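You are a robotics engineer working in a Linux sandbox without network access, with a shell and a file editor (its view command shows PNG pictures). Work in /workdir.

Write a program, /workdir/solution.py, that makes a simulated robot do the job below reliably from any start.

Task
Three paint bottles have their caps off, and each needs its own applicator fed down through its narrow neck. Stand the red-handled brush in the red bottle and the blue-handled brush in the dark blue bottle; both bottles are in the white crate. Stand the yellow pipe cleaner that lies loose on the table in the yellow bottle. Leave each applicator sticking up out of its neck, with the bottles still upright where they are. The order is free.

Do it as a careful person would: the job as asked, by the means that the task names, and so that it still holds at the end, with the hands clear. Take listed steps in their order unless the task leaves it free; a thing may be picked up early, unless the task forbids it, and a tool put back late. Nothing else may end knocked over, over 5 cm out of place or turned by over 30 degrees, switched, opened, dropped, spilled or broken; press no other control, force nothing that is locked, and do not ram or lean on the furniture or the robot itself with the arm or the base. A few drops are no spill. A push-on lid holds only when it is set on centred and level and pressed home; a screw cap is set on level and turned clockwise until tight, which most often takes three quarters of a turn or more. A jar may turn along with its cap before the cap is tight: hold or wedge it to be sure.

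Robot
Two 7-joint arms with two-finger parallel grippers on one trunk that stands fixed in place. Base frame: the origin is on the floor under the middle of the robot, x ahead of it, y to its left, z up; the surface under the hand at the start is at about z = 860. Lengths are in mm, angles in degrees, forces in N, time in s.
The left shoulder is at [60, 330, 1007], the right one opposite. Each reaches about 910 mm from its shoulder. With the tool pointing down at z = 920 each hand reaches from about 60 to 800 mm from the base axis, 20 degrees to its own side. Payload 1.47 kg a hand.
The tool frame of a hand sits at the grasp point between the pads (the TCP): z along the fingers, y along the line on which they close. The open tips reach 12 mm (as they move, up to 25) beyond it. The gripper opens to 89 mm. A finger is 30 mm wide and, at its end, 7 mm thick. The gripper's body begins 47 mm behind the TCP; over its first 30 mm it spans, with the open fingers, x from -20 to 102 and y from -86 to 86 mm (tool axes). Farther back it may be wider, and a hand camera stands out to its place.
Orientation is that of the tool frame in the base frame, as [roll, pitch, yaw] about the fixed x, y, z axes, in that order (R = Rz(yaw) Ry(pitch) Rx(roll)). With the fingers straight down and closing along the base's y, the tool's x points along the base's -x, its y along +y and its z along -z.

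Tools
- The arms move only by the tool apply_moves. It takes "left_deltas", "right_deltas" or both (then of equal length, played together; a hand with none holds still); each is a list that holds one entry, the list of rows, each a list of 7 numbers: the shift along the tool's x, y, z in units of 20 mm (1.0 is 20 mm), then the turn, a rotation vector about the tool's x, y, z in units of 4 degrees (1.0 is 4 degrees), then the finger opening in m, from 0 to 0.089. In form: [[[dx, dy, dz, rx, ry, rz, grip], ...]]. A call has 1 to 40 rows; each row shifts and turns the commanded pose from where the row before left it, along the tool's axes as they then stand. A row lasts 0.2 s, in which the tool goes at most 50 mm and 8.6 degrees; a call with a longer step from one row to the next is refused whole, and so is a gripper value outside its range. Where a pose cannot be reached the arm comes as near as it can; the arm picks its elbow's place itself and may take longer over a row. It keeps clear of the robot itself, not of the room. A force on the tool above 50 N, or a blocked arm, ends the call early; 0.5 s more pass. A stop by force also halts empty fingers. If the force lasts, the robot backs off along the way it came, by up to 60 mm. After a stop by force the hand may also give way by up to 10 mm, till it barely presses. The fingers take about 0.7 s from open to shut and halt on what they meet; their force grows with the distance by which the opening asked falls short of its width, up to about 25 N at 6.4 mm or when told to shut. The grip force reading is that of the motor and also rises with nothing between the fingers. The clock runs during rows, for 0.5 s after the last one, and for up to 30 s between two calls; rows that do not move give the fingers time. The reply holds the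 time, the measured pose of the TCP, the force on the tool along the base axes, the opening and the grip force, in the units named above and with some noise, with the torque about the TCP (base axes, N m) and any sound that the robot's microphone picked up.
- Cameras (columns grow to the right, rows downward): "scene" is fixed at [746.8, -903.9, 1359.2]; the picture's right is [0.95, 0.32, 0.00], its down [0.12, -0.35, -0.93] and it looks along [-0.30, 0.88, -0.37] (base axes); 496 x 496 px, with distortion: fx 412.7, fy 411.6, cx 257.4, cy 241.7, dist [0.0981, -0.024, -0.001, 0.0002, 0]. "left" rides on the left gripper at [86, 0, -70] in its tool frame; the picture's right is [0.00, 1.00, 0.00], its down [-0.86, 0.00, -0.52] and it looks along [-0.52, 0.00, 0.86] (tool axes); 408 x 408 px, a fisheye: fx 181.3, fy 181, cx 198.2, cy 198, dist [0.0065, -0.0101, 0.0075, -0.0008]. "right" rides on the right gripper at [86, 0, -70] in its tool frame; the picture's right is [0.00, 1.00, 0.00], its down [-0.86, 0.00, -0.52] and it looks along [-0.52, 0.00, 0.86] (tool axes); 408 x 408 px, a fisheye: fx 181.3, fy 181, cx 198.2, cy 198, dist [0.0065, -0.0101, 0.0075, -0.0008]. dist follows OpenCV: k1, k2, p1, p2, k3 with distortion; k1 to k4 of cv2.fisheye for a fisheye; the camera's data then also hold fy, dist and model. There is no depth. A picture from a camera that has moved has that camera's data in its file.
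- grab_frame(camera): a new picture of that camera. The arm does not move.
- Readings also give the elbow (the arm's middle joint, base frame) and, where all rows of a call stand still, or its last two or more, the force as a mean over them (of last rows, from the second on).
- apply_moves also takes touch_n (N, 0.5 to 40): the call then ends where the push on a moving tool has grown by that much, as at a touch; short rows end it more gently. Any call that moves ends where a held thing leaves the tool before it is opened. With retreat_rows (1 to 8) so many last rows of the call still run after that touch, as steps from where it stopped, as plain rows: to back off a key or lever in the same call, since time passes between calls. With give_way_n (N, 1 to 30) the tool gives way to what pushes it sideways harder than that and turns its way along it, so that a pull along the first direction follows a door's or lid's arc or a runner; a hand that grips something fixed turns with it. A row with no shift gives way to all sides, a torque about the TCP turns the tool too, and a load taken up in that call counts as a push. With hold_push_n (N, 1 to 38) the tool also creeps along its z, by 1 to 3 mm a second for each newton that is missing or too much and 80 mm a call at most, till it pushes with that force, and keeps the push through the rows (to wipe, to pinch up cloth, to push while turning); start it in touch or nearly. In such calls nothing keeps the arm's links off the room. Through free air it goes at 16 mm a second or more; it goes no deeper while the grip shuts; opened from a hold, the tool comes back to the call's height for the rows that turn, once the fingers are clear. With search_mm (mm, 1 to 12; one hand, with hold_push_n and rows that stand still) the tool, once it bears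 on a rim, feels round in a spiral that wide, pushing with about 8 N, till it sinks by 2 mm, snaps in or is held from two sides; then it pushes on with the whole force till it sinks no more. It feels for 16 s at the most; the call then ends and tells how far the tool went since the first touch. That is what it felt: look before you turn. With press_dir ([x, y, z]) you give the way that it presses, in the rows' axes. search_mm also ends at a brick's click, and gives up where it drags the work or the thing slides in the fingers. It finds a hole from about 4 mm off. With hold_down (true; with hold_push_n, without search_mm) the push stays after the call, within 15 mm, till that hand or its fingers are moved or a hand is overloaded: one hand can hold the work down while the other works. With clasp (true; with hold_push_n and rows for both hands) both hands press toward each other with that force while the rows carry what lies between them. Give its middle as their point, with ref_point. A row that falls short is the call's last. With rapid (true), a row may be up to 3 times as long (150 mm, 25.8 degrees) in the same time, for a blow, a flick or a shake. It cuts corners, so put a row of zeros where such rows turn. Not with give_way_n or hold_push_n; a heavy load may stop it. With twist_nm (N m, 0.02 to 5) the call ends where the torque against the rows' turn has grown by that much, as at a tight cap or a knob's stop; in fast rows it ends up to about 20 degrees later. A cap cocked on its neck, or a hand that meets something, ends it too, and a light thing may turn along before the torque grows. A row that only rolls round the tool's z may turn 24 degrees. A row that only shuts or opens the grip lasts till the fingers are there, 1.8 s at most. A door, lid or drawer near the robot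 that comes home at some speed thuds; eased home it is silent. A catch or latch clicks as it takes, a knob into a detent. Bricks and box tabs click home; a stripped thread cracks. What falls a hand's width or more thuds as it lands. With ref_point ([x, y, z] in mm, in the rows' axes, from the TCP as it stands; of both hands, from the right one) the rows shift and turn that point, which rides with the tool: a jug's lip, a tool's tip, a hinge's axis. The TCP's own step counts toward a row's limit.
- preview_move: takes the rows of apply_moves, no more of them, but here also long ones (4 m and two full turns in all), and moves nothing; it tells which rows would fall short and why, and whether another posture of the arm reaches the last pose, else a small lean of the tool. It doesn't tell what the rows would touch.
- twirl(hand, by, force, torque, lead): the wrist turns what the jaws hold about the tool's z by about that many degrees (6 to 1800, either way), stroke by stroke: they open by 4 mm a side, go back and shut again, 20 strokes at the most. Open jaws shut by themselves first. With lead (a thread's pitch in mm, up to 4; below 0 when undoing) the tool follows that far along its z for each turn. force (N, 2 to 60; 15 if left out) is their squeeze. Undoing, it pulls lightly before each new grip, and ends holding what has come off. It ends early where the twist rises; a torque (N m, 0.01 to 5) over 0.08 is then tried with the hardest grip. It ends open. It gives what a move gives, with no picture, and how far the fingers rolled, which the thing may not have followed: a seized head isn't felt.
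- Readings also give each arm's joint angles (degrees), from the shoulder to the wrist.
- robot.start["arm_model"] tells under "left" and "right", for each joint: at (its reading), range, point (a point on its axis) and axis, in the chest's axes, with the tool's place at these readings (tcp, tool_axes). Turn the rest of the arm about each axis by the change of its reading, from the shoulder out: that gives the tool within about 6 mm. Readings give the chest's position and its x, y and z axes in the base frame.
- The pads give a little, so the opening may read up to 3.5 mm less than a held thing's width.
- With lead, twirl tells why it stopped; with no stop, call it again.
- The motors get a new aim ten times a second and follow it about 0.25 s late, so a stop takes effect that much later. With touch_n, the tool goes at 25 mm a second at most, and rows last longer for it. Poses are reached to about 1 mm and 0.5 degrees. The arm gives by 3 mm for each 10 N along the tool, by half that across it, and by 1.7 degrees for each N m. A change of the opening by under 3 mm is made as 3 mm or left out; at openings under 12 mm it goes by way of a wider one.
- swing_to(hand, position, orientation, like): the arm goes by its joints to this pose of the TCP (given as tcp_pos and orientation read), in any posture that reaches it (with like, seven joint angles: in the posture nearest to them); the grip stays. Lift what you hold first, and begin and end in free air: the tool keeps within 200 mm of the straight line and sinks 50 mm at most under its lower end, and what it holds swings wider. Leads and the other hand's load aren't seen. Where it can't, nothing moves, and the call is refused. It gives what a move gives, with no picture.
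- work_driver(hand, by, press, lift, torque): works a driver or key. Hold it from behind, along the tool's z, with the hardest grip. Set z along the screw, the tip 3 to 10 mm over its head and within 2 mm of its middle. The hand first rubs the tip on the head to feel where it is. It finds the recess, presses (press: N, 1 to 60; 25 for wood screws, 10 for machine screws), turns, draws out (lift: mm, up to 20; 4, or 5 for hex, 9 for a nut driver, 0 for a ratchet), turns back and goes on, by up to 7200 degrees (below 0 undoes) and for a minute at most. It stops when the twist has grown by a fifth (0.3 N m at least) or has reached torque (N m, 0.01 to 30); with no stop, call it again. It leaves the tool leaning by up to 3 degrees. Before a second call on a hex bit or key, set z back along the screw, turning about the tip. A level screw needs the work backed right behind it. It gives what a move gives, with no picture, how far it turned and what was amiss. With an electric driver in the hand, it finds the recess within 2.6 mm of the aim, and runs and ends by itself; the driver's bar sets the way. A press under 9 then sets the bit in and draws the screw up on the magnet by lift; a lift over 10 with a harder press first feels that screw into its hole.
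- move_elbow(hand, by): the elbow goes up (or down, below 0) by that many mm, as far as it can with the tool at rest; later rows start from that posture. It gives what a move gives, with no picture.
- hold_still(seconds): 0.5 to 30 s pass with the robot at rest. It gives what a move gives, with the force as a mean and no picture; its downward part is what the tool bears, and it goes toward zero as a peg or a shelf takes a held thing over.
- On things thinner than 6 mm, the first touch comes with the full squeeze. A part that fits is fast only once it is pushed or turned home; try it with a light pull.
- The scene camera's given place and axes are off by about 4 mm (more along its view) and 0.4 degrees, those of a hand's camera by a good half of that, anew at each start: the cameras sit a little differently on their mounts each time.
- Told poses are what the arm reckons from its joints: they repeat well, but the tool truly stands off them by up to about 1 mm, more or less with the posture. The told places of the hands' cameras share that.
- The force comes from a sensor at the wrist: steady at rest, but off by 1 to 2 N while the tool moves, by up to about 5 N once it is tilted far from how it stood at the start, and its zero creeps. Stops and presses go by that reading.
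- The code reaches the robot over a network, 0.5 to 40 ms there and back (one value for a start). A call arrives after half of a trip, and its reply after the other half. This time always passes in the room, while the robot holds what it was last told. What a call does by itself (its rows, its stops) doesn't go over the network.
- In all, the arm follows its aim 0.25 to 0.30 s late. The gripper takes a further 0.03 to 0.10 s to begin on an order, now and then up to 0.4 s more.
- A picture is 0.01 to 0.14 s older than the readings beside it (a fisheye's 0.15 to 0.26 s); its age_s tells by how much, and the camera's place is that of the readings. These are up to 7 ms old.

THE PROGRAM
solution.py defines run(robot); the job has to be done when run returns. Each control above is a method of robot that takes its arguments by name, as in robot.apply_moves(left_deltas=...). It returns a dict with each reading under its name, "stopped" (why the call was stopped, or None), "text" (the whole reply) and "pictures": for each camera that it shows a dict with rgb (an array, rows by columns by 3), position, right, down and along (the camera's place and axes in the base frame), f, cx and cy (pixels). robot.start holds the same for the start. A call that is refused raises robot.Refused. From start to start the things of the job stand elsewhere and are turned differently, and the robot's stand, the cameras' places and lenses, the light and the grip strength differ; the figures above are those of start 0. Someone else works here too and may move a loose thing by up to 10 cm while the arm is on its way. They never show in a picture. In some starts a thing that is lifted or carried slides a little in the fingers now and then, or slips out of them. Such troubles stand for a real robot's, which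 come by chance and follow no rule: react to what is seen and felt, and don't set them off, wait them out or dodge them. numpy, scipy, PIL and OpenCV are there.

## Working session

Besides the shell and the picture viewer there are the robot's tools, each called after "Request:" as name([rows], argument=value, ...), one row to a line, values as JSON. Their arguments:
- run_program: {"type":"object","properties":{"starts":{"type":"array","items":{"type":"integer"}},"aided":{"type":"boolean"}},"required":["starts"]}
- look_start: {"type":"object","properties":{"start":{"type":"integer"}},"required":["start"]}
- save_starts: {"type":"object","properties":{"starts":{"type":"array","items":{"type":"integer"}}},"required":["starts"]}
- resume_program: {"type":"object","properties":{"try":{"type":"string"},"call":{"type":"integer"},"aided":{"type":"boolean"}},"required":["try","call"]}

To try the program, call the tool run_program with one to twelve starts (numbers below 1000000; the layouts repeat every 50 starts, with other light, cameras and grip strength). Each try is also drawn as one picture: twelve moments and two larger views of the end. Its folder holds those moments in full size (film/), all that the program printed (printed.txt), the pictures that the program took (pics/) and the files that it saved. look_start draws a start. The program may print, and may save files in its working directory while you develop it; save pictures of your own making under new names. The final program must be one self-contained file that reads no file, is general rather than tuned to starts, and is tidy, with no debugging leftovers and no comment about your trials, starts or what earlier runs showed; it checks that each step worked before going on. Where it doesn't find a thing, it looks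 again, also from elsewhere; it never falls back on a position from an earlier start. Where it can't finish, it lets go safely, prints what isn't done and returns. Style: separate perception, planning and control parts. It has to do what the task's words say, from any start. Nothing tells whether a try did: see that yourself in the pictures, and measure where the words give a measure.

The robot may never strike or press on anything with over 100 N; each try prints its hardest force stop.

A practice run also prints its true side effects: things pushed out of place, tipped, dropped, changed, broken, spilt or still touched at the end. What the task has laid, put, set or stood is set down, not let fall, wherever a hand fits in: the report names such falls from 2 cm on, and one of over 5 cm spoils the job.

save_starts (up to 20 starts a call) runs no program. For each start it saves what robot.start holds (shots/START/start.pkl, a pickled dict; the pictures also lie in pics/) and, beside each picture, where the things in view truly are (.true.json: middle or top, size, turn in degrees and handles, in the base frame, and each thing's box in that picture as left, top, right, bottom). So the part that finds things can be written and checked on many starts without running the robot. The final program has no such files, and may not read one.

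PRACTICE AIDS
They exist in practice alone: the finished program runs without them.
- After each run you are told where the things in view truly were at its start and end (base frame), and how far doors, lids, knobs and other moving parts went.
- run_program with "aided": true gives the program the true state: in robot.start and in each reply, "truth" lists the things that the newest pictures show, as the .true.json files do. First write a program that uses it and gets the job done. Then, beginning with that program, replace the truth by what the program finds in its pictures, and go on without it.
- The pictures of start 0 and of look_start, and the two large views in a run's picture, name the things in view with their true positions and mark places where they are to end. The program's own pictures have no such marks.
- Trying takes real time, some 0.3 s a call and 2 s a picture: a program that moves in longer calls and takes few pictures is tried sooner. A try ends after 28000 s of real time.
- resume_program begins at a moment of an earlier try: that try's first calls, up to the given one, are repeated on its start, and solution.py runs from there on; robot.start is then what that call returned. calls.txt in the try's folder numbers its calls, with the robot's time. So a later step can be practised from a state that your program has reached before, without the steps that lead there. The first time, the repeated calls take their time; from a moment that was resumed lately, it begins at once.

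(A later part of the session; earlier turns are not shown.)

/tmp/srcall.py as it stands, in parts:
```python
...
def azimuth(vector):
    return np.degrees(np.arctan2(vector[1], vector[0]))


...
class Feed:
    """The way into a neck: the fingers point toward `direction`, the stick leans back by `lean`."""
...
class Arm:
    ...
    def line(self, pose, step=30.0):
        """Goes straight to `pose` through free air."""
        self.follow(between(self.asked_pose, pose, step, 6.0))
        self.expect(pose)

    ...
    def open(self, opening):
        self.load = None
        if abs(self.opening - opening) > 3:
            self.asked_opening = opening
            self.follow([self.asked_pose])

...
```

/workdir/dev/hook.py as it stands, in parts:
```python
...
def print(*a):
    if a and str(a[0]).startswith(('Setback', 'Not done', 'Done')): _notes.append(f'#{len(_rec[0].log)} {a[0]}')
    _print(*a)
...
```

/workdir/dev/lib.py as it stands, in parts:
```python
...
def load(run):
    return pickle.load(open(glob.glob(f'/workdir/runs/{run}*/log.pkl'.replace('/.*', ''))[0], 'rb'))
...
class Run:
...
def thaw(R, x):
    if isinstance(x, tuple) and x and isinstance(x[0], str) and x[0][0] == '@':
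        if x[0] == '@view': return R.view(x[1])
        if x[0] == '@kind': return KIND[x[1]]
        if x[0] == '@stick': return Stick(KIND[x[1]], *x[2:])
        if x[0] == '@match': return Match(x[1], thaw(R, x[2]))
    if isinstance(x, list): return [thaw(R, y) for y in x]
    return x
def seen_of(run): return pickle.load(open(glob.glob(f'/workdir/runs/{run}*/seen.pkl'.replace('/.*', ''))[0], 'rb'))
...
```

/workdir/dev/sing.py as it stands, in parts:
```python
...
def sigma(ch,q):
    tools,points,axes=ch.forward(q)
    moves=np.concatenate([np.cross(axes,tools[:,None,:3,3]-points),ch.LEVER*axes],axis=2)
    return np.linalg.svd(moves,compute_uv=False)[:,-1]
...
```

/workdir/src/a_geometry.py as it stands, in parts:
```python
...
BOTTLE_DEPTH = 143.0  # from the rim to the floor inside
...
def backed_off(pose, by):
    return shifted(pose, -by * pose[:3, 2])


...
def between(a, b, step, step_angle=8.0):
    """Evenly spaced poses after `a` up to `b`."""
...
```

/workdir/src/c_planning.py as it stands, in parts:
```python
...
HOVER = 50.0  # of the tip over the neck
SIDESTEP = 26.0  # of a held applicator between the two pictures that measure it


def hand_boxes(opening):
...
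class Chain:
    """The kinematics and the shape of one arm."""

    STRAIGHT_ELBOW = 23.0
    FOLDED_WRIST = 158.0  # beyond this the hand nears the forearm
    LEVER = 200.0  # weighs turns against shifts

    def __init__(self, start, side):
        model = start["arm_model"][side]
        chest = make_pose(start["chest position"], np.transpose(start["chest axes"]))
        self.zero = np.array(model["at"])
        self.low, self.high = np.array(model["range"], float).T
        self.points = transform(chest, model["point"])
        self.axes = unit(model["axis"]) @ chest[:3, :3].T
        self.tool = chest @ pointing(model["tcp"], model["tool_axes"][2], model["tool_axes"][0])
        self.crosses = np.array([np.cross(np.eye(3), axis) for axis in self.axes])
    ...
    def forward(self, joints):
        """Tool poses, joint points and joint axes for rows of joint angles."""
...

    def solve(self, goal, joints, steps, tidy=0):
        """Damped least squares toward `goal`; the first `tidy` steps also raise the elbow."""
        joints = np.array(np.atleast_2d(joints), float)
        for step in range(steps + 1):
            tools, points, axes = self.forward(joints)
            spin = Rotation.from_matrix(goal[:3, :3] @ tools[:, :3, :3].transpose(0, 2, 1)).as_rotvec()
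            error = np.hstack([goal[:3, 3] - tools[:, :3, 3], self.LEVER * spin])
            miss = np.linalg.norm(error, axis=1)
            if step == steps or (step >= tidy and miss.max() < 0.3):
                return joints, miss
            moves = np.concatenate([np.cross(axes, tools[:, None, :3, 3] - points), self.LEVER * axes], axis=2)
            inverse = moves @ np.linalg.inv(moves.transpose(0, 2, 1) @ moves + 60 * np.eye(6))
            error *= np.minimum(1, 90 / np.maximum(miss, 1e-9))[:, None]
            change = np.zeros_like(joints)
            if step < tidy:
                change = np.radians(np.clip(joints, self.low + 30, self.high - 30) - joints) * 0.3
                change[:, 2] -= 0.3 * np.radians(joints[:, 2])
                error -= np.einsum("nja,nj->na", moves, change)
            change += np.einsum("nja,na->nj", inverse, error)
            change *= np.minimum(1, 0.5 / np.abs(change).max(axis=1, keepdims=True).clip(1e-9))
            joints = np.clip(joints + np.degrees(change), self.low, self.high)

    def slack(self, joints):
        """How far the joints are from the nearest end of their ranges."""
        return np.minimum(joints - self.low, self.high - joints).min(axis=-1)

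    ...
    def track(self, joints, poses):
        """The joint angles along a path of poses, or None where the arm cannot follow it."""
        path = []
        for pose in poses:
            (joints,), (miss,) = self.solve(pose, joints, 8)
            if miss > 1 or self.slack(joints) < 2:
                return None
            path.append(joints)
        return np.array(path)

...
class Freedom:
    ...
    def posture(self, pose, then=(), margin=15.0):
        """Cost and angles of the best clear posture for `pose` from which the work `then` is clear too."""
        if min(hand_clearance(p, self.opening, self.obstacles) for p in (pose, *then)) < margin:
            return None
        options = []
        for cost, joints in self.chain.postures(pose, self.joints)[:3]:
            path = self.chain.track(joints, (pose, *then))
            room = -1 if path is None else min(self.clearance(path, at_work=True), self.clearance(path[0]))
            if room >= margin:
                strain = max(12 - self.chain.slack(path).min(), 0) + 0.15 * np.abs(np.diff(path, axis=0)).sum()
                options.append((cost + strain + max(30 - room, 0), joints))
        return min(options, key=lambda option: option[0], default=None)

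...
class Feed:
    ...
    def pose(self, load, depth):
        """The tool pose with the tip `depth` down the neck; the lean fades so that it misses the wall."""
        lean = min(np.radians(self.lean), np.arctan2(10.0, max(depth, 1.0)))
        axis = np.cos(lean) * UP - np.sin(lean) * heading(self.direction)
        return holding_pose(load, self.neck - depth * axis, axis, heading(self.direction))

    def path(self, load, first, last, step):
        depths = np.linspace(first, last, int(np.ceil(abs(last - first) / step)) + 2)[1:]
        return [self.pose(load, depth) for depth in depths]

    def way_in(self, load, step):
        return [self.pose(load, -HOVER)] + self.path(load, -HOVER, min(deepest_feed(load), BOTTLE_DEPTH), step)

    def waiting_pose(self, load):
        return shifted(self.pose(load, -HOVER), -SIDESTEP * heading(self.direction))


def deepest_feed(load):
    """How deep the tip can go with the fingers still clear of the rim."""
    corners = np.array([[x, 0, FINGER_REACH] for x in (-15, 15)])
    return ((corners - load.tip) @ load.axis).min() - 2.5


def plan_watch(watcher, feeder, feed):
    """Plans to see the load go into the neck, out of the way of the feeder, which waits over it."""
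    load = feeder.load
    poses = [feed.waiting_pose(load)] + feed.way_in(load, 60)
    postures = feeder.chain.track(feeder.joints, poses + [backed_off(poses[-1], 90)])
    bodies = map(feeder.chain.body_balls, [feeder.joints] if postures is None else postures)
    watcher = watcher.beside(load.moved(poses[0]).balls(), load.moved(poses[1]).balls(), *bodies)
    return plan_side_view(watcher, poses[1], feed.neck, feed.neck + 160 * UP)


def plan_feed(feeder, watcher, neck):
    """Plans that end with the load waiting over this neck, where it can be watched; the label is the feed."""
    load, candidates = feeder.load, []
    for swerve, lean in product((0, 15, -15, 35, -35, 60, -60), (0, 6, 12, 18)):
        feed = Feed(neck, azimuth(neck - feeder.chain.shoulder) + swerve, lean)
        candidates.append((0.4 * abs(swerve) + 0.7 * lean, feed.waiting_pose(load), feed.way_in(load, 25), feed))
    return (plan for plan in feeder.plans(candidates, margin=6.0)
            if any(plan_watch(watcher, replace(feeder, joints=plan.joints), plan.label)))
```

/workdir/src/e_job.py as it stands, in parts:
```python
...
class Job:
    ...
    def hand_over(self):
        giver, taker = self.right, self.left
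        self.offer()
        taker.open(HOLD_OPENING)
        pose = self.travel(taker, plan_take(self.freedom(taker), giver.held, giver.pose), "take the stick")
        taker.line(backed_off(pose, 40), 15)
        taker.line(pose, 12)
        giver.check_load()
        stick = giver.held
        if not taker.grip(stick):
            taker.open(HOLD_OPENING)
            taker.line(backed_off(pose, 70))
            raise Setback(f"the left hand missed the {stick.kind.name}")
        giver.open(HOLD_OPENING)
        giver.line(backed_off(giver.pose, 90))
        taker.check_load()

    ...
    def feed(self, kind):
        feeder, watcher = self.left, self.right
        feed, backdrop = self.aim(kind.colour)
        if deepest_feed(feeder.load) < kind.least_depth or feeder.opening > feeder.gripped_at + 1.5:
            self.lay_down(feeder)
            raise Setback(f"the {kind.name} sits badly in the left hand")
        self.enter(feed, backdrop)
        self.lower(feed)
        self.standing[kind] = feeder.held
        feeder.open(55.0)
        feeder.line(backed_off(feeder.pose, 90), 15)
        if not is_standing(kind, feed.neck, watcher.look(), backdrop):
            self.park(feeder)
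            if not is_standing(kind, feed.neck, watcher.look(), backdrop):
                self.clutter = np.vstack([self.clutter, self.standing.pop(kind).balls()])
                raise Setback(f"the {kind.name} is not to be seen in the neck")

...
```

```bash
cd /workdir; python3 - <<'EOF'
import sys,os; sys.path.insert(0,'/workdir/dev')
from sing import *
rows=pickle.load(open('/tmp/sing.pkl','rb'))
print('anomalies')
for x in rows:
    if not x[8] and (x[7][0]>2.2 or x[9]>1.8): print(f"{x[0]:5.1f} {x[1]} #{x[2]} {x[3][0]} {x[4][:28]:28s} {x[5].round().astype(int)} {x[6].round().astype(int)} err {x[7][0]:.1f} {x[7][1]:.1f} dF {x[9]:.1f}")
import collections
g=collections.defaultdict(list)
for d in [d for a in ('016','017','018') for d in sorted(glob.glob(f'/workdir/runs/{a}*'))]:
    start,log=pickle.load(open(d+'/log.pkl','rb')); ch={s:Chain(start,s) for s in ('left','right')}
    for n,e in enumerate(log,1):
        if e[0]=='swing_to' and isinstance(e[2],dict):
            s=e[1]['hand']; g[s+' '+'/'.join(w for w in e[3][2:] if w not in('swing','<lambda>','stand','persist','reach','travel'))].append(sigma(ch[s],np.array(e[2][s+'_joint angles']))[0])
for k,v in sorted(g.items()): print(k,len(v),np.percentile(v,[0,5,25,50]))
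EOF
sed -n 260,372p src/c_planning.py; cat dev/fake.py
```

```text
anomalies
  5.6 016_start20 #176 l feed/lower/feel              [ 52   2   4 122   1  -5  -1] [ 57  10  -2 128  -1 -19   1] err 3.1 0.4 dF 2.7
  7.2 016_start20 #174 l feed/enter/feel              [ 52  -1   3 117   1   3  -1] [ 52   2   4 122   1  -5  -1] err 2.7 0.3 dF 2.6
 43.6 017_start33 #96 l get_clear/line               [14 36  0 83  0 -3  0] [14 31  0 59  0 27  0] err 2.8 0.4 dF 1.6
 68.4 017_start30 #86 r pick_up/pinch/feel           [47 14  2 80  0 86 31] [ 46  17   3 104  -1  59  31] err 2.2 0.1 dF 0.2
 75.8 016_start22 #36 r pick_up/pinch/feel           [51  8  3 87  0 84 64] [ 50  12   4 111  -1  57  65] err 2.6 0.0 dF 0.3
 82.6 018_start52 #113 r pick_up/pinch/feel           [41  2  8 96  0 83 31] [ 40   7   9 118  -1  55  32] err 2.2 0.4 dF 0.3
 88.0 016_start26 #129 r hand_over/offer/lay_down/fee [  71   -4    5  104  -18   76 -100] [ 69   4   6 126 -25  48 -88] err 2.3 0.2 dF 0.7
 92.3 017_start31 #178 r hand_over/line               [ 16 -28  -2 145 103  67  61] [  9 -35 -13 150  88  77  64] err 4.1 1.6 dF 0.9
 95.8 016_start24 #84 r pick_up/pinch/feel           [ 30 -12   1 110   0  82 -91] [ 30  -6   2 133   0  53 -90] err 2.5 0.1 dF 0.7
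 96.4 018_start66 #182 r pick_up/lay_down/feel        [ 49   2   4 124   0  54 -81] [ 49   3   4 125   0  52 -81] err 1.5 0.1 dF 2.0
104.2 016_start28 #193 r pick_up/pinch/feel           [ 27 -51   1 137   1  94  28] [ 28 -53   2 167   2  66  28] err 2.4 0.1 dF 0.6
left feed/aim 113 [ 9.5 16.9 40.8 45.1]
left feed/park 1 [105.8 105.8 105.8 105.8]
left hand_over 98 [31.6 40.8 90.1 90.9]
left hand_over/offer 93 [50.  64.4 74.8 75.2]
left hand_over/offer/lay_down/park 2 [105.7 105.7 105.7 105.7]
left let_go/lay_down 8 [54.5 54.7 73.1 81.7]
left locate/search_table/survey 168 [ 90.5  99.8 100.  109.4]
left measure_neck 270 [27.8 36.6 45.5 55.6]
left measure_neck/search_crate 90 [66.  66.4 66.9 67.3]
left pick_up/locate/search_table/survey 68 [ 99.7  99.8 106.  110.5]
left pick_up/park 136 [ 68.2  69.3 105.7 105.8]
left rest/park 47 [ 82.7  83.6  93.  105.7]
right feed/aim 73 [28.9 30.7 58.1 67.4]
right feed/aim/park 103 [ 65.6 105.6 105.7 105.7]
right feed/aim/watch_feed 61 [ 30.8  56.5  67.  106.9]
right hand_over/offer 222 [17.8 47.2 94.7 95.7]
right hand_over/offer/lay_down 4 [86.  86.3 87.5 90.6]
right let_go/lay_down/park 2 [105.7 105.7 105.8 105.8]
right locate/search_table/survey 211 [ 64.9  95.4 103.1 105.3]
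right measure_neck/park 98 [ 67.   67.7 105.7 105.7]
right pick_up 121 [45.6 68.7 84.4 95.5]
right pick_up/lay_down 5 [76.9 77.7 80.8 86.2]
right pick_up/locate/search_table/survey 85 [ 95.4  95.4 103.2 105.2]
right rest/park 37 [ 96.9 105.6 105.7 105.8]
            (via,), _ = self.chain.solve(shifted(middle, detour), (now + goal) / 2, 12)
            (leave,), _ = self.chain.solve(shifted(first, detour), now, 12)
            (enter,), _ = self.chain.solve(shifted(last, detour), goal, 12)
            for stops in ([via, goal], [leave, goal], [enter, goal], [leave, via, enter, goal]):
                if all(self.swing_is_clear(a, b, margin) for a, b in zip([now] + stops, stops)):
                    return stops
        return None


# -------------------------------------------------------------- looking

def plan_look(freedom, targets, eyes, dips):
    """Plans to see the targets from one of the (penalty, camera place), a little above the picture's middle."""
    candidates = []
    for (penalty, eye), dip, swerve in product(eyes, dips, (0, 25, -25, 50, -50, 80, -80)):
        pose = reaching(eye, azimuth(eye - freedom.chain.shoulder) + swerve, dip)
        sights = unit(np.atleast_2d(targets) - eye)
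        x, y, z = sights.mean(axis=0) @ pose[:3, :3]
        for roll in (0.0, 0.6 * np.degrees(np.arctan2(-y, np.hypot(x, z)))):
            axes = pose[:3, :3] @ turn(UP, roll)
            right, down, along = (sights @ axes @ CAMERA_AXES).T
            aside, above = np.degrees(np.arctan2([right, -down], along))
            off = np.hypot(aside, above - 12).max()
            behind_hand = (above < -16) | ((above < -3) & (np.abs(aside) > 12))
            if off < 40 and not behind_hand.any():
                cost = penalty + 0.15 * abs(swerve) + 0.02 * off ** 2 + 0.1 * abs(roll)
                candidates.append((cost, with_camera_at(eye, make_pose(eye, axes)), (), None))
    return freedom.plans(candidates, margin=18.0)


def plan_side_view(freedom, tool, foot, top):
    """Plans to see an upright stick from `foot` to `top`, across the plane of the fingers that hold it."""
    angles = (45, 65, 90, 110, 125, 140, -45, -65, -90, -110, -125, -140)
    eyes = [(0.6 * abs(abs(angle) - 90) + 0.15 * (distance - 150) + 0.1 * lift,
             top + lift * UP + distance * heading(azimuth(tool[:3, 2]) + angle))
            for angle, distance, lift in product(angles, (150, 190, 230), (25, 60))]
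    return plan_look(freedom, [foot, top], eyes, (5, 15, 28))


# -------------------------------------------------------------- picking up and laying down

def pinch_pose(stick, place, camera_side):
    """The tool pose, straight down with the finger tips on the table, around a lying stick."""
    point = stick.at(place)
    return pointing([point[0], point[1], TABLE + FINGER_REACH], -UP, camera_side * stick.axis)


def rising(pose):
    return shifted(pose, max(CARRY_HEIGHT - pose[2, 3], 0.0) * UP)


def plan_pinch(freedom, stick, places, margin):
    """Plans that end above a clear pinch; the label is the pinching pose."""
    candidates = []
    for place, side in product(places, (1, -1)):
        pose = pinch_pose(stick, place, side)
        way_down = between(rising(pose), pose, 25)
        room = min(hand_clearance(p, freedom.opening, freedom.obstacles) for p in way_down)
        if room >= margin:
            penalty = 0.4 * abs(place - stick.kind.pinch_at[0]) + 3 * max(22 - room, 0)
            candidates.append((penalty, rising(pose), way_down, pose))
    return freedom.plans(candidates, margin)


def holding_pose(load, tip, axis, ahead):
    """The tool pose that puts `load` at `tip` along `axis`, the fingers pointing toward `ahead`."""
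    return pointing(tip, axis, ahead) @ np.linalg.inv(pointing(load.tip, load.axis, UP))


def plan_lay_down(freedom):
    """Plans that end above a free spot for the load; the label is the pose in which it lies there."""
    load, candidates = freedom.load, []
    for x, y, direction in product((330, 380, 430), (-120, -60, 0, 60, 120), range(0, 360, 45)):
        pose = holding_pose(load, [x, y, 0] - load.kind.length / 2 * heading(direction), heading(direction), -UP)
        spheres = load.moved(pose).balls()
        bottom = min(hand_bottom(pose, freedom.opening), (spheres[:, 2] - spheres[:, 3]).min())
        pose = shifted(pose, (TABLE - bottom) * UP)
        room = ball_clearance(load.moved(pose).balls(), freedom.obstacles)
        if room > 25:
            above = shifted(pose, 200 * UP)
            candidates.append((100 - room + 0.1 * np.hypot(x - 380, y), above, between(above, pose, 40), pose))
    return freedom.plans(candidates)


# -------------------------------------------------------------- handing over

def station_pose(load, direction):
    """The pose in which the picking hand holds its load upright, tip down, for the other hand."""
    pose = holding_pose(load, [*STATION, SKYLINE + 35], UP, heading(direction))
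    return shifted(pose, max(SKYLINE + 30 - hand_bottom(pose, 0.0), 0.0) * UP)


def hold_pose(stick, direction):
    """The pose in which the feeding hand, coming toward `direction`, grips the upper end."""
    ahead = across(heading(direction), stick.axis)
    z = np.sin(np.radians(HOLD_ANGLE)) * ahead - np.cos(np.radians(HOLD_ANGLE)) * stick.axis
    return pointing(stick.at(stick.kind.hold_at) - HOLD_DEPTH * z, z, stick.axis)


def plan_take(freedom, stick, giving_pose):
    """Plans from which to close in on the offered stick; the label is the gripping pose."""
    candidates = []
    for swerve in (0, 15, -15, -35):
        pose = hold_pose(stick, azimuth(giving_pose[:3, 2]) - SPREAD + swerve)
        ready = backed_off(pose, 70)
        candidates.append((abs(swerve), ready, between(ready, pose, 35), pose))
    apart = np.linalg.norm(freedom.obstacles[:, :3] - giving_pose[:3, 3], axis=1) > 40
    return replace(freedom, obstacles=freedom.obstacles[apart], opening=HOLD_OPENING).plans(candidates, margin=5.0)


def plan_offer(giver, taker):
    """Plans to hold the load at the station in a way that suits both arms."""
    candidates = []
"""Kinematic stand-in for the robot with true positions as perception: tests the planning on all layouts."""
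import sys, json, time; sys.path.insert(0, '/workdir/dev')
from lib import *
import srcall as S
class Fake:
    class Refused(Exception): pass
    def __init__(s, n, tweak=None):
        s.start = pickle.load(open(f'/workdir/shots/{n}/start.pkl', 'rb')); s.r = dict(s.start); s.ch = {h: Chain(s.start, h) for h in ('left', 'right')}
        s.T = layout(n); s.log = []; s.travelled = 0
    def put(s, h, q):
        t = s.ch[h].forward(q)[0][0]; s.travelled += np.abs(q - s.r[h + '_joint angles']).max()
        s.r.update({h + '_tcp_pos': t[:3, 3], h + '_orientation': roll_pitch_yaw(t), h + '_joint angles': q, 'stopped': None}); s.log.append((h, q, t))
        import traceback
        if VERBOSE: print('   ', h[0], '/'.join(f.name for f in traceback.extract_stack() if 'srcall' in f.filename and f.name not in ('run', 'persist', '<lambda>', 'stand', 'follow', 'travel')), t[:3, 3].round(), q.round())
        return dict(s.r)
    def swing_to(s, hand, position, orientation, like):
        goal = make_pose(position, Rotation.from_euler('xyz', orientation, degrees=True).as_matrix())
        return s.put(hand, s.ch[hand].solve(goal, like, 10)[0][0])
    def apply_moves(s, touch_n=None, **k):
        (key, (rows,)), = k.items(); h = key.split('_')[0]; p = pose_of(s.r, h); q = np.array(s.r[h + '_joint angles']); stop = None
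        arm = getattr(s.job, h)
        for row in rows:
            assert np.linalg.norm(row[:3]) * 20 <= 50 and np.linalg.norm(row[3:6]) * 4 <= 8.6, row
            p = p @ make_pose(np.array(row[:3]) * 20, Rotation.from_rotvec(np.array(row[3:6]) * 4, degrees=True).as_matrix()); q = s.ch[h].solve(p, q, 10)[0][0]
            if touch_n and (hand_bottom(p, 20) < TABLE + 0.3 or arm.load and arm.held.axis[2] > .8 and arm.load.moved(p).place_of(s.job.necks[arm.load.kind.colour]) > BOTTLE_DEPTH): stop = 'touch'; break
        s.r[h + '_opening'] = max(rows[-1][6] * 1000, 5); r = s.put(h, q); r['stopped'] = stop; return r
    def grab_frame(s, camera): return {'pictures': {camera: s.start['pictures'][camera]}}
def layout(n):
    T = {}
    for f in glob.glob(f'/workdir/shots/{n}/pics/*.true.json'):
        d = json.load(open(f)); d = d['things'] if isinstance(d, dict) else d
        for t in d: T[(t['name'], tuple(t.get('centre', t.get('top'))))] = t
    return list(T.values())
VERBOSE = '-v' in sys.argv; SHOW = '-s' in sys.argv
def trial(n):
    robot = Fake(n); by = lambda name: [t for t in robot.T if t['name'] == name]
    red = np.array(by('paint red')[0]['top']) + 142 * UP
    yb = by('paint yellow')
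    necks = {'red': red, 'blue': red + [48, 37, 0], 'yellow': np.array(yb[0]['top']) + 142 * UP}
    sticks = {}
    for k, t in zip((BLUE_BRUSH, RED_BRUSH), by('art brush')):
        ax = -heading(t['yaw']); sticks[k] = Stick(k, np.array(t['centre']) - 112.5 * ax - UP, ax, -UP)
    assert len(sticks) == 2
    sticks[PIPE_CLEANER] = Stick(PIPE_CLEANER, red * [1, 1, 0] + [309.5 - 800, -275 + 13, 862.7], heading(180), unit([0, .3, -1]))
    rim = lambda c, r, z: [red * [1, 1, 0] + [*c, z] + r * heading(a) for a in range(0, 360, 10)]
    S.find_lying = lambda kind, *a: sticks[kind]
    S.confirm_lying = lambda stick, *a: stick
    S.find_necks = lambda cs, *a: {c: necks[c] for c in cs}
    S.confirm_neck = lambda c, *a: necks[c]
    S.find_clutter = lambda *a: np.array(rim((-257, -240), 45, 946) + rim((-300, 258), 34, 920) + rim((-176, 50), 60, 884))
    S.find_held = lambda load, *a: load
    S.fit_hook = lambda stick, *a: Match(1, stick)
    S.right_way_round = lambda stick, *a: stick
    S.is_in_place = lambda *a: True
    S.is_standing = lambda *a: True
    S.find_mount_error = lambda v: np.zeros(3)
    init = S.Job.__dict__.get('_init', S.Job.__init__); S.Job._init = init
    def hooked(self, r): init(self, r); r.job = self
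    S.Job.__init__ = hooked
    lay = S.Job.__dict__.get('_lay', S.Job.lay_down); S.Job._lay = lay
    def lay2(self, arm):
        load = arm.load; print('lay down', load.kind.name, arm.side); lay(self, arm); st = load.moved(robot.log[-3][2]); sticks[load.kind] = replace(st, tip=st.tip * [1, 1, 0] + 863 * UP, bend=np.cross(UP, st.axis))
    S.Job.lay_down = lay2
    feed = S.Job.__dict__.get('_aim', S.Job.aim); S.Job._aim = feed
    def aim2(self, c):
        r = feed(self, c); e = self.right.pose[:3, :3] @ CAMERA_PLACE + self.right.pose[:3, 3] - r[0].neck
        (VERBOSE or c == 'yellow' or SHOW) and print(f'   {c}: swerve {r[0].direction - azimuth(r[0].neck - self.left.chain.shoulder):.0f} lean {r[0].lean} q', self.left.joints.round(), f'eye {(azimuth(e) - r[0].direction + 180) % 360 - 180:.0f} deg {np.hypot(*e[:2]):.0f}', self.right.joints.round()); return r
    S.Job.aim = aim2
    t = time.time(); print('start', n); S.run(robot); print(f'   {len(robot.log)} moves, joint travel {robot.travelled:.0f}, top {max(l[2][2,3] for l in robot.log):.0f}, {time.time() - t:.0f}s', flush=True)
if __name__ == '__main__':
    for n in [a for a in sys.argv[1:] if a[0] != '-']:
        try: trial(int(n))
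        except (IndexError, AssertionError) as e: print('start', n, 'no truth', repr(e))
```

```bash
cd /workdir; cp -r src /tmp/src_final1; python3 - <<'EOF'
import re
p='src/c_planning.py'; s=open(p).read()
def rep(a,b):
    global s
    assert s.count(a)==1,a
    s=s.replace(a,b)
rep('''SIDESTEP = 26.0  # of a held applicator between the two pictures that measure it
''','''SIDESTEP = 26.0  # of a held applicator between the two pictures that measure it
WITHDRAWAL = 90.0  # of the fingers from an applicator that they have let go
''')
rep('''    LEVER = 200.0  # weighs turns against shifts
''','''    LEVER = 200.0  # weighs turns against shifts
    LEAST_DEXTERITY = 13.0  # with less, joints line up and the hand may lurch sideways
''')
rep('''    def solve(self, goal, joints, steps, tidy=0):''','''    def jacobian(self, tools, points, axes):
        """How the tool shifts and turns with each joint, given what `forward` returns."""
        return np.concatenate([np.cross(axes, tools[:, None, :3, 3] - points), self.LEVER * axes], axis=2)

    def dexterity(self, joints):
        """How far the tool goes for a radian of the joints in its hardest direction; zero at a singularity."""
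        return np.linalg.svd(self.jacobian(*self.forward(joints)), compute_uv=False)[:, -1]

    def solve(self, goal, joints, steps, tidy=0):''')
rep('''            moves = np.concatenate([np.cross(axes, tools[:, None, :3, 3] - points), self.LEVER * axes], axis=2)
''','''            moves = self.jacobian(tools, points, axes)
''')
rep('''            if miss > 1 or self.slack(joints) < 2:
''','''            if miss > 1 or self.slack(joints) < 2 or self.dexterity(joints) < self.LEAST_DEXTERITY:
''')
rep('''                strain = max(12 - self.chain.slack(path).min(), 0) + 0.15 * np.abs(np.diff(path, axis=0)).sum()
''','''                strain = max(12 - self.chain.slack(path).min(), 0) + 0.15 * np.abs(np.diff(path, axis=0)).sum()
                strain += 2 * np.maximum(25 - self.chain.dexterity(path), 0).mean()
''')
rep('''    def way_in(self, load, step):
        return [self.pose(load, -HOVER)] + self.path(load, -HOVER, min(deepest_feed(load), BOTTLE_DEPTH), step)
''','''    def course(self, load, step):
        """The poses from over the neck down to where the load is let go, and away from it."""
        down = [self.pose(load, -HOVER)] + self.path(load, -HOVER, min(deepest_feed(load), BOTTLE_DEPTH), step)
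        return down + between(down[-1], backed_off(down[-1], WITHDRAWAL), step)
''')
rep('''    poses = [feed.waiting_pose(load)] + feed.way_in(load, 60)
    postures = feeder.chain.track(feeder.joints, poses + [backed_off(poses[-1], 90)])
''','''    poses = [feed.waiting_pose(load)] + feed.course(load, 60)
    postures = feeder.chain.track(feeder.joints, poses)
''')
rep('feed.way_in(load, 25), feed))','feed.course(load, 25), feed))')
open(p,'w').write(s)
p='src/e_job.py'; s=open(p).read()
rep('giver.line(backed_off(giver.pose, 90))','giver.line(backed_off(giver.pose, WITHDRAWAL))')
rep('feeder.line(backed_off(feeder.pose, 90), 15)','feeder.line(backed_off(feeder.pose, WITHDRAWAL), 15)')
open(p,'w').write(s)
EOF
grep -n "def between" -A10 src/a_geometry.py; ls shots | tr '\n' ' '; nproc
```

```text
115:def between(a, b, step, step_angle=8.0):
116-    """Evenly spaced poses after `a` up to `b`."""
117-    distance, angle = gap(a, b)
118-    count = int(max(1, np.ceil(distance / step), np.ceil(angle / step_angle)))
119-    spin = Rotation.from_matrix(a[:3, :3].T @ b[:3, :3]).as_rotvec()
120-    return [make_pose(a[:3, 3] + share * (b[:3, 3] - a[:3, 3]),
121-                      a[:3, :3] @ Rotation.from_rotvec(share * spin).as_matrix())
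122-            for share in np.arange(1, count + 1) / count]
123-
124-
125-def balls(points, radius):
0 1 10 11 12 13 14 15 16 17 18 19 2 20 21 22 23 24 25 26 27 28 29 3 30 31 32 33 34 35 36 37 38 39 4 5 6 7 8 9 2
```

Request:
save_starts(starts=[40,41,42,43,44,45,46,47,48,49])

```text
shots/40: start.pkl, pics/000_scene.true.json, pics/000_right.true.json, pics/000_left.true.json
shots/41: start.pkl, pics/000_scene.true.json, pics/000_right.true.json, pics/000_left.true.json
shots/42: start.pkl, pics/000_scene.true.json, pics/000_right.true.json, pics/000_left.true.json
shots/43: start.pkl, pics/000_scene.true.json, pics/000_right.true.json, pics/000_left.true.json
shots/44: start.pkl, pics/000_scene.true.json, pics/000_right.true.json, pics/000_left.true.json
shots/45: start.pkl, pics/000_scene.true.json, pics/000_right.true.json, pics/000_left.true.json
shots/46: start.pkl, pics/000_scene.true.json, pics/000_right.true.json, pics/000_left.true.json
shots/47: start.pkl, pics/000_scene.true.json, pics/000_right.true.json, pics/000_left.true.json
shots/48: start.pkl, pics/000_scene.true.json, pics/000_right.true.json, pics/000_left.true.json
shots/49: start.pkl, pics/000_scene.true.json, pics/000_right.true.json, pics/000_left.true.json
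```

```bash
cd /workdir; python3 - <<'EOF'
p='dev/fake.py'; s=open(p).read()
s=s.replace("q = s.ch[h].solve(p, q, 10)[0][0]\n","q = s.ch[h].solve(p, q, 10)[0][0]; s.sig.append((round(float(s.ch[h].dexterity(q)[0]),1), h, arm.load.kind.colour if arm.load else '-'))\n")
s=s.replace("s.travelled = 0","s.travelled = 0; s.sig = []")
s=s.replace("joint travel {robot.travelled:.0f},","joint travel {robot.travelled:.0f}, sigma {min(robot.sig)} {min(x for x in robot.sig if x[2]!=\"-\")},")
open(p,'w').write(s)
EOF
(python3 dev/fake.py -s $(seq 0 24) > /tmp/f1.txt 2>&1 &) ; sleep 2; python3 dev/fake.py -s $(seq 25 49) > /tmp/f2.txt 2>&1; sleep 30; cat /tmp/f1.txt /tmp/f2.txt | sed 's/ eye.*//' | cut -c1-150 | awk '/^start/{printf "\n%s ",$2; next} /swerve/{printf "| %s %s/%s ",$1,$3,$5; next} /moves/{sub(/.*sigma/,"sigma"); printf "%s",$0; next} /^Done/{next} {printf " [%s]",$0}'
```

```text
0 | blue: 0/6 | red: 0/6 | yellow: 0/0 sigma (18.5, 'left', 'yellow') (18.5, 'left', 'yellow'), top 1323, 21s
1 | blue: 0/6 | red: 0/6 | yellow: 0/18 sigma (18.7, 'left', '-') (21.9, 'left', 'yellow'), top 1295, 19s
2 | blue: 0/6 | red: 0/0 | yellow: 0/12 sigma (19.5, 'left', '-') (23.3, 'left', 'yellow'), top 1295, 21s
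3 | blue: 0/6 | red: 0/6 | yellow: 0/0 sigma (19.3, 'left', '-') (32.6, 'left', 'yellow'), top 1295, 23s
4 | blue: 0/6 | red: 0/0 | yellow: 0/0 sigma (19.6, 'left', '-') (25.6, 'left', 'yellow'), top 1295, 18s
5 | blue: 0/12 | red: 0/6 | yellow: 0/6 sigma (18.3, 'left', 'yellow') (18.3, 'left', 'yellow'), top 1295, 20s
6 | blue: 0/6 | red: 0/6 | yellow: 0/0 sigma (19.3, 'left', '-') (35.1, 'left', 'red'), top 1295, 18s
7 | blue: 0/6 | red: 0/6 | yellow: 0/0 sigma (19.3, 'left', '-') (30.7, 'left', 'yellow'), top 1318, 18s
8 | blue: 0/6 | red: 0/6 | yellow: 0/12 sigma (19.3, 'left', '-') (21.4, 'left', 'yellow'), top 1295, 17s
9 | blue: 0/6 | red: 0/6 | yellow: 0/12 sigma (19.3, 'left', '-') (20.1, 'left', 'yellow'), top 1295, 17s
10 | blue: 0/6 | red: 0/6 | yellow: -35/0 sigma (19.3, 'left', '-') (35.1, 'left', 'red'), top 1295, 14s
11 | blue: 0/6 | red: 0/0 | yellow: 0/0 sigma (19.5, 'left', '-') (24.7, 'left', 'yellow'), top 1295, 20s
12 | blue: 0/12 | red: 0/6 | yellow: 0/12 sigma (13.1, 'left', 'yellow') (13.1, 'left', 'yellow'), top 1295, 21s
13 | blue: 0/6 | red: 0/6 | yellow: 0/0 sigma (19.3, 'left', '-') (33.5, 'left', 'yellow'), top 1299, 21s
14 | blue: 0/6 | red: 0/0 | yellow: 0/12 sigma (15.3, 'left', 'yellow') (15.3, 'left', 'yellow'), top 1295, 23s
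15 | blue: 0/12 | red: 0/6 | yellow: 0/6 sigma (19.4, 'left', 'yellow') (19.4, 'left', 'yellow'), top 1295, 25s
16 | blue: 0/6 | red: 0/6  [lay down pipe cleaner right]| yellow: 0/0 sigma (25.8, 'left', '-') (25.8, 'left', 'yellow'), top 1334, 25s
17 | blue: 0/6 | red: 0/6 | yellow: 0/0 sigma (19.4, 'left', '-') (23.7, 'left', 'yellow'), top 1295, 21s
18 | blue: 0/6 | red: 0/6 | yellow: 0/0 sigma (17.5, 'left', 'yellow') (17.5, 'left', 'yellow'), top 1295, 20s
19 | blue: 0/6 | red: 0/6 | yellow: 0/18 sigma (18.6, 'left', '-') (21.9, 'left', 'yellow'), top 1295, 16s
20 | blue: 0/6 | red: 0/6 | yellow: 0/18 sigma (21.4, 'left', '-') (24.3, 'left', 'yellow'), top 1295, 15s
21 | blue: 0/6 | red: 0/6 | yellow: 0/12 sigma (19.9, 'left', 'yellow') (19.9, 'left', 'yellow'), top 1295, 16s
22 | blue: 0/6 | red: 0/6 | yellow: 0/18 sigma (19.4, 'left', '-') (22.7, 'left', 'yellow'), top 1295, 14s
23 | blue: 0/6 | red: 0/6 | yellow: 0/0 sigma (19.3, 'left', '-') (35.1, 'left', 'red'), top 1299, 17s
24 | blue: 0/6 | red: 0/6 | yellow: 0/18 sigma (18.4, 'left', '-') (21.7, 'left', 'yellow'), top 1295, 20s
25 | blue: 0/6 | red: 0/0 | yellow: 0/6 sigma (19.1, 'left', 'yellow') (19.1, 'left', 'yellow'), top 1295, 19s
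26 | blue: 0/6 | red: 0/6  [lay down pipe cleaner right]| yellow: 0/6 sigma (17.4, 'left', 'yellow') (17.4, 'left', 'yellow'), top 1295, 20s
27 | blue: 0/6 | red: 0/0 | yellow: 0/0 sigma (19.6, 'left', '-') (27.4, 'left', 'yellow'), top 1295, 21s
28 | blue: 0/6 | red: 0/6 | yellow: 0/0 sigma (19.3, 'left', '-') (35.1, 'left', 'red'), top 1295, 21s
29 | blue: 0/6 | red: 0/6 | yellow: 0/12 sigma (15.9, 'left', 'yellow') (15.9, 'left', 'yellow'), top 1295, 19s
30 | blue: 0/6 | red: 0/0 | yellow: 0/0 sigma (19.6, 'left', '-') (37.2, 'left', 'yellow'), top 1323, 18s
31 | blue: 0/6 | red: 0/6 | yellow: 0/18 sigma (20.2, 'left', '-') (23.2, 'left', 'yellow'), top 1295, 17s
32 | blue: 0/6 | red: 0/6 | yellow: 0/6 sigma (20.2, 'left', 'yellow') (20.2, 'left', 'yellow'), top 1295, 18s
33 | blue: 0/6 | red: 0/0 | yellow: 0/0 sigma (19.6, 'left', '-') (25.6, 'left', 'yellow'), top 1295, 15s
34 | blue: 0/6 | red: 0/6 | yellow: 0/0 sigma (19.3, 'left', '-') (26.2, 'left', 'yellow'), top 1295, 14s
35 | blue: 0/6 | red: 0/6 | yellow: 0/12 sigma (13.8, 'left', 'yellow') (13.8, 'left', 'yellow'), top 1295, 15s
36  [lay down blue brush right]| blue: 0/6 | red: 0/6 | yellow: 0/6 sigma (19.1, 'left', 'yellow') (19.1, 'left', 'yellow'), top 1295, 17s
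37 | blue: 0/12 | red: 0/6 | yellow: 0/18 sigma (21.7, 'left', '-') (24.6, 'left', 'yellow'), top 1295, 20s
38 | blue: 0/6 | red: 0/6 | yellow: 0/0 sigma (21.7, 'left', 'yellow') (21.7, 'left', 'yellow'), top 1295, 14s
39 | blue: 0/6 | red: 0/6 | yellow: 0/0 sigma (15.7, 'left', 'yellow') (15.7, 'left', 'yellow'), top 1295, 19s
40 | blue: 0/6 | red: 0/6 | yellow: 0/12 sigma (19.3, 'left', '-') (22.0, 'left', 'yellow'), top 1295, 19s
41 | blue: 0/6 | red: 0/0 | yellow: -35/0 sigma (15.8, 'left', '-') (34.9, 'left', 'red'), top 1295, 21s
42 | blue: 0/6 | red: 0/6 | yellow: 0/12 sigma (16.7, 'left', 'yellow') (16.7, 'left', 'yellow'), top 1295, 20s
43 | blue: 0/6 | red: 0/6 | yellow: 0/12 sigma (19.3, 'left', '-') (21.7, 'left', 'yellow'), top 1295, 20s
44 | blue: 0/12 | red: 0/6 | yellow: 0/6 sigma (20.3, 'left', '-') (21.2, 'left', 'yellow'), top 1295, 23s
45 | blue: 0/6 | red: 0/6 | yellow: 0/12 sigma (16.0, 'left', 'yellow') (16.0, 'left', 'yellow'), top 1295, 19s
46 | blue: 0/6 | red: 0/6 | yellow: 0/0 sigma (26.4, 'left', '-') (39.2, 'left', 'blue'), top 1393, 20s
47 | blue: 0/6 | red: 0/6 | yellow: 0/0 sigma (19.3, 'left', '-') (27.7, 'left', 'yellow'), top 1295, 16s
48 | blue: 0/12 | red: 0/6 | yellow: 0/0 sigma (19.6, 'left', 'yellow') (19.6, 'left', 'yellow'), top 1295, 19s
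49 | blue: 0/6 | red: 0/6 | yellow: 0/18 sigma (19.0, 'left', '-') (22.2, 'left', 'yellow'), top 1295, 19s
```

```bash
cd /workdir; cat > dev/feedopts.py <<'EOF'
import sys; sys.path.insert(0,'/workdir/dev')
from lib import *
start,log=load('020_start45'); ch=Chain(start,'left'); Chain.LEAST_DEXTERITY=0
seen=seen_of('020_start45'); R=Run('020_start45/.')
ld=thaw(R,[s for s in seen if s[0]=='find_held'][-2][3]); now=np.array(log[150][2]['left_joint angles'])
for neck in ([362,-225,1006.],[400,-250,1006.]):
  neck=np.array(neck); print(neck)
  for swerve,lean in [(0,0),(0,6),(0,12),(0,18),(0,-6),(15,0),(-15,0),(25,0),(-25,0),(35,0),(-35,0),(-60,0),(60,0)]:
    feed=Feed(neck,azimuth(neck-ch.shoulder)+swerve,abs(lean)); 
    if lean<0: continue
    poses=[feed.waiting_pose(ld)]+feed.course(ld,25)
    for cost,j in ch.postures(poses[0],now)[:2]:
        path=ch.track(j,poses)
        if path is None: print(swerve,lean,round(cost),'none',j.round()); continue
        print(swerve,lean,f'cost {cost:.0f} travel {0.15*np.abs(np.diff(path,axis=0)).sum():.0f}',path[0].round().astype(int),path[-5].round().astype(int),ch.dexterity(path).round().astype(int))
EOF
python3 dev/feedopts.py
```

```text
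[ 362. -225. 1006.]
0 0 cost 5 travel 16 [ 61 -11   0 122   0   7   0] [ 61   7   0 132   0 -20   0] [31 28 22 17 11  5  1  7 13 19 15 13 14 19]
0 6 cost 5 travel 15 [ 61 -14   0 130   0  -3   0] [ 62   9   0 134   0 -29   0] [24 17 12  9  8 12 17 22 28 32 29 26 25 25]
0 6 cost 8 travel 39 [ 55 -14   8 130  16  -3 -13] [ 77   9 -18 134  -6 -29   7] [24 17 12  8  8 12 17 22 28 32 29 26 25 25]
0 12 cost 5 travel 14 [ 61 -17   0 138   0 -14   0] [ 61   9   0 134   0 -29   0] [24 17 17 19 23 28 29 27 28 32 29 26 25 25]
0 12 cost 18 travel 66 [ 77 -16  -6 134  42 -15 -39] [101  12 -45 133 -17 -30  20] [17 14 18 21 23 25 26 26 29 34 27 23 25 27]
0 18 cost 6 travel 15 [ 61 -18   0 145   0 -26   0] [ 61   9   0 134   0 -29   0] [31 27 30 34 38 40 29 27 28 32 29 26 25 25]
0 18 cost 11 travel 34 [ 78 -18 -11 144  15 -27 -16] [ 81   9 -23 134  -7 -29   9] [31 28 30 33 37 39 28 27 28 32 28 26 25 26]
15 0 cost 21 travel 33 [ 60 -10   3 116 -48  19  55] [  56    5    3  117 -104   12  111] [44 43 40 37 34 33 32 32 32 33 33 33 33 34]
15 0 cost 22 travel 38 [ 37 -11  24 117 -39  16  49] [  32    6   28  118 -105   14  110] [42 40 37 34 33 32 32 33 34 36 34 31 28 26]
-15 0 cost 18 travel 34 [ 60 -10   0 116  49  19 -55] [  63    5    0  117  104   12 -111] [45 43 40 37 35 33 32 32 32 33 33 33 34 35]
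-15 0 cost 21 travel 38 [ 86 -11 -24 117  39  16 -49] [  91    6  -29  118  105   14 -110] [42 40 37 34 33 32 32 33 34 36 34 31 28 26]
25 0 cost 26 travel 26 [ 68  -7   0 111 -58  33  71] [ 66   5  -2 118 -92  25 107] [63 60 58 56 54 53 51 51 50 50 52 53 56 58]
25 0 cost 51 travel 37 [  81   16    0   74  127  -51 -115] [ 93  21 -13 105  97 -35 -69] [44 41 41 41 39 37 35 33 31 30 33 36 40 43]
-25 0 cost 23 travel 26 [ 54  -7   0 111  58  33 -71] [  56    5    2  118   92   25 -107] [63 60 58 56 54 53 51 51 50 50 52 54 56 58]
-25 0 cost 52 travel 37 [  42   16    0   74 -127  -51  115] [ 30  21  13 105 -97 -35  69] [44 41 41 41 39 37 35 33 32 30 33 36 40 43]
35 0 cost 30 travel 22 [ 74  -3   0 105 -62  47  80] [ 72   7  -2 115 -84  37 107] [79 76 75 73 72 70 69 68 67 67 69 72 75 79]
35 0 cost 44 travel 33 [-11 -19  73 108 -37  34  67] [-38 -32  95 120 -44  11  87] [54 43 48 53 57 61 64 65 64 63 66 70 74 77]
-35 0 cost 25 travel 22 [ 48  -3   0 105  62  48 -80] [  50    7    3  115   84   37 -107] [79 76 74 73 72 70 69 68 67 67 69 72 75 79]
-35 0 cost 53 travel 32 [  39   27    0   60 -124  -63  110] [  32   29   10   92 -108  -46   75] [39 30 38 42 44 45 45 45 44 43 45 48 51 54]
-60 0 cost 31 travel 15 [ 39  15   0  80  62  80 -91] [  42   20    2   98   68   67 -110] [75 74 77 79 82 83 85 86 87 88 88 89 89 88]
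60 0 cost 35 travel 15 [ 84  15   0  80 -62  80  91] [ 81  20  -2  98 -68  67 110] [75 74 77 79 82 83 85 86 87 88 88 89 89 88]
60 0 153 none [ -81. -103.   16.   79.   92.  104.   26.]
[ 400. -250. 1006.]
0 0 cost 6 travel 15 [ 59  -3   0 114   0   8   0] [ 60  13   0 123   0 -18   0] [27 28 23 18 14 11 11 13 17 22 17 13  9 10]
0 0 cost 103 travel 32 [  43   15   24   71  164  -34 -169] [  66   17   -3   96  156   -7 -153] [43 46 45 39 33 28 24 20 18 19 15 11  6  1]
0 6 cost 6 travel 14 [ 60  -7   0 123   0  -3   0] [ 59  15   0 125   0 -26   0] [14 11  5  2  7 12 18 24 29 32 29 26 24 22]
0 6 107 none [  41.    5.   21.   87.  171.  -21. -172.]
0 12 cost 6 travel 13 [ 60  -9   0 130   0 -15   0] [ 60  15   0 125   0 -26   0] [14  8 12 16 22 27 29 28 29 32 29 26 24 22]
0 12 cost 12 travel 41 [ 74  -9  -9 129  23 -15 -22] [ 79  16 -24 125 -14 -27  17] [13  9 12 16 22 27 30 28 30 33 30 26 23 21]
0 18 cost 6 travel 14 [ 60 -10   0 137   0 -26   0] [ 60  15   0 125   0 -26   0] [26 24 28 33 38 40 29 28 29 32 29 26 24 22]
0 18 86 none [  35.  -12.   25.  113.  164.    2. -159.]
15 0 cost 22 travel 32 [ 60  -2   1 108 -48  20  54] [ 63  12  -6 109 -99  11 106] [44 44 41 38 36 34 32 32 31 31 32 33 34 36]
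15 0 cost 35 travel 38 [-23 -17  79 112  -5  12  24] [-59 -27 114 121  -4 -12  31] [57 50 53 56 58 59 59 59 59 59 66 74 75 68]
-15 0 cost 19 travel 33 [ 58  -2   0 108  48  20 -54] [  55   12    7  109   99   10 -106] [44 44 41 38 36 34 32 31 31 31 32 33 34 36]
-15 0 34 none [142. -16. -79. 112.   6.  12. -25.]
25 0 cost 27 travel 26 [ 66   0   0 103 -57  33  69] [ 67  12  -5 109 -89  24 104] [62 60 58 56 54 52 51 50 49 49 51 53 55 57]
25 0 cost 44 travel 28 [-30 -26  83 107  -7  19  37] [-50 -37 104 119  -4  -3  46] [73 69 73 77 81 84 86 87 87 86 93 97 98 98]
-25 0 cost 23 travel 26 [ 53   0   0 103  57  33 -69] [  53   12    4  109   89   24 -104] [62 60 58 56 54 52 51 50 49 49 51 53 55 57]
-25 0 cost 56 travel 43 [  42   27   -1   57 -132  -54  123] [  26   30   20   90 -111  -31   83] [35 21 32 36 37 37 35 33 30 27 29 31 33 36]
35 0 cost 30 travel 22 [ 72   5   0  97 -61  47  78] [ 71  14  -4 106 -81  36 104] [76 74 73 72 70 69 68 67 66 65 68 70 73 76]
35 0 cost 81 travel 21 [-46 -70  69  97  60  46   8] [-45 -79  86 107  73  29   5] [80 78 78 77 76 74 72 70 67 64 66 69 72 74]
-35 0 cost 26 travel 22 [ 48   5   0  97  61  47 -78] [  48   14    4  106   81   36 -104] [76 74 73 72 70 69 68 67 66 65 68 70 73 76]
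-60 0 cost 32 travel 15 [ 39  24   0  68  61  81 -88] [  42   27    2   88   67   67 -106] [63 61 65 69 72 74 76 78 80 81 81 81 81 81]
60 0 cost 36 travel 15 [ 80  24   0  68 -61  81  88] [ 78  27  -2  88 -67  67 106] [63 61 65 69 72 74 76 78 80 81 81 81 81 81]
60 0 151 none [-90. -99.  10.  67. 101. 106.  33.]
```

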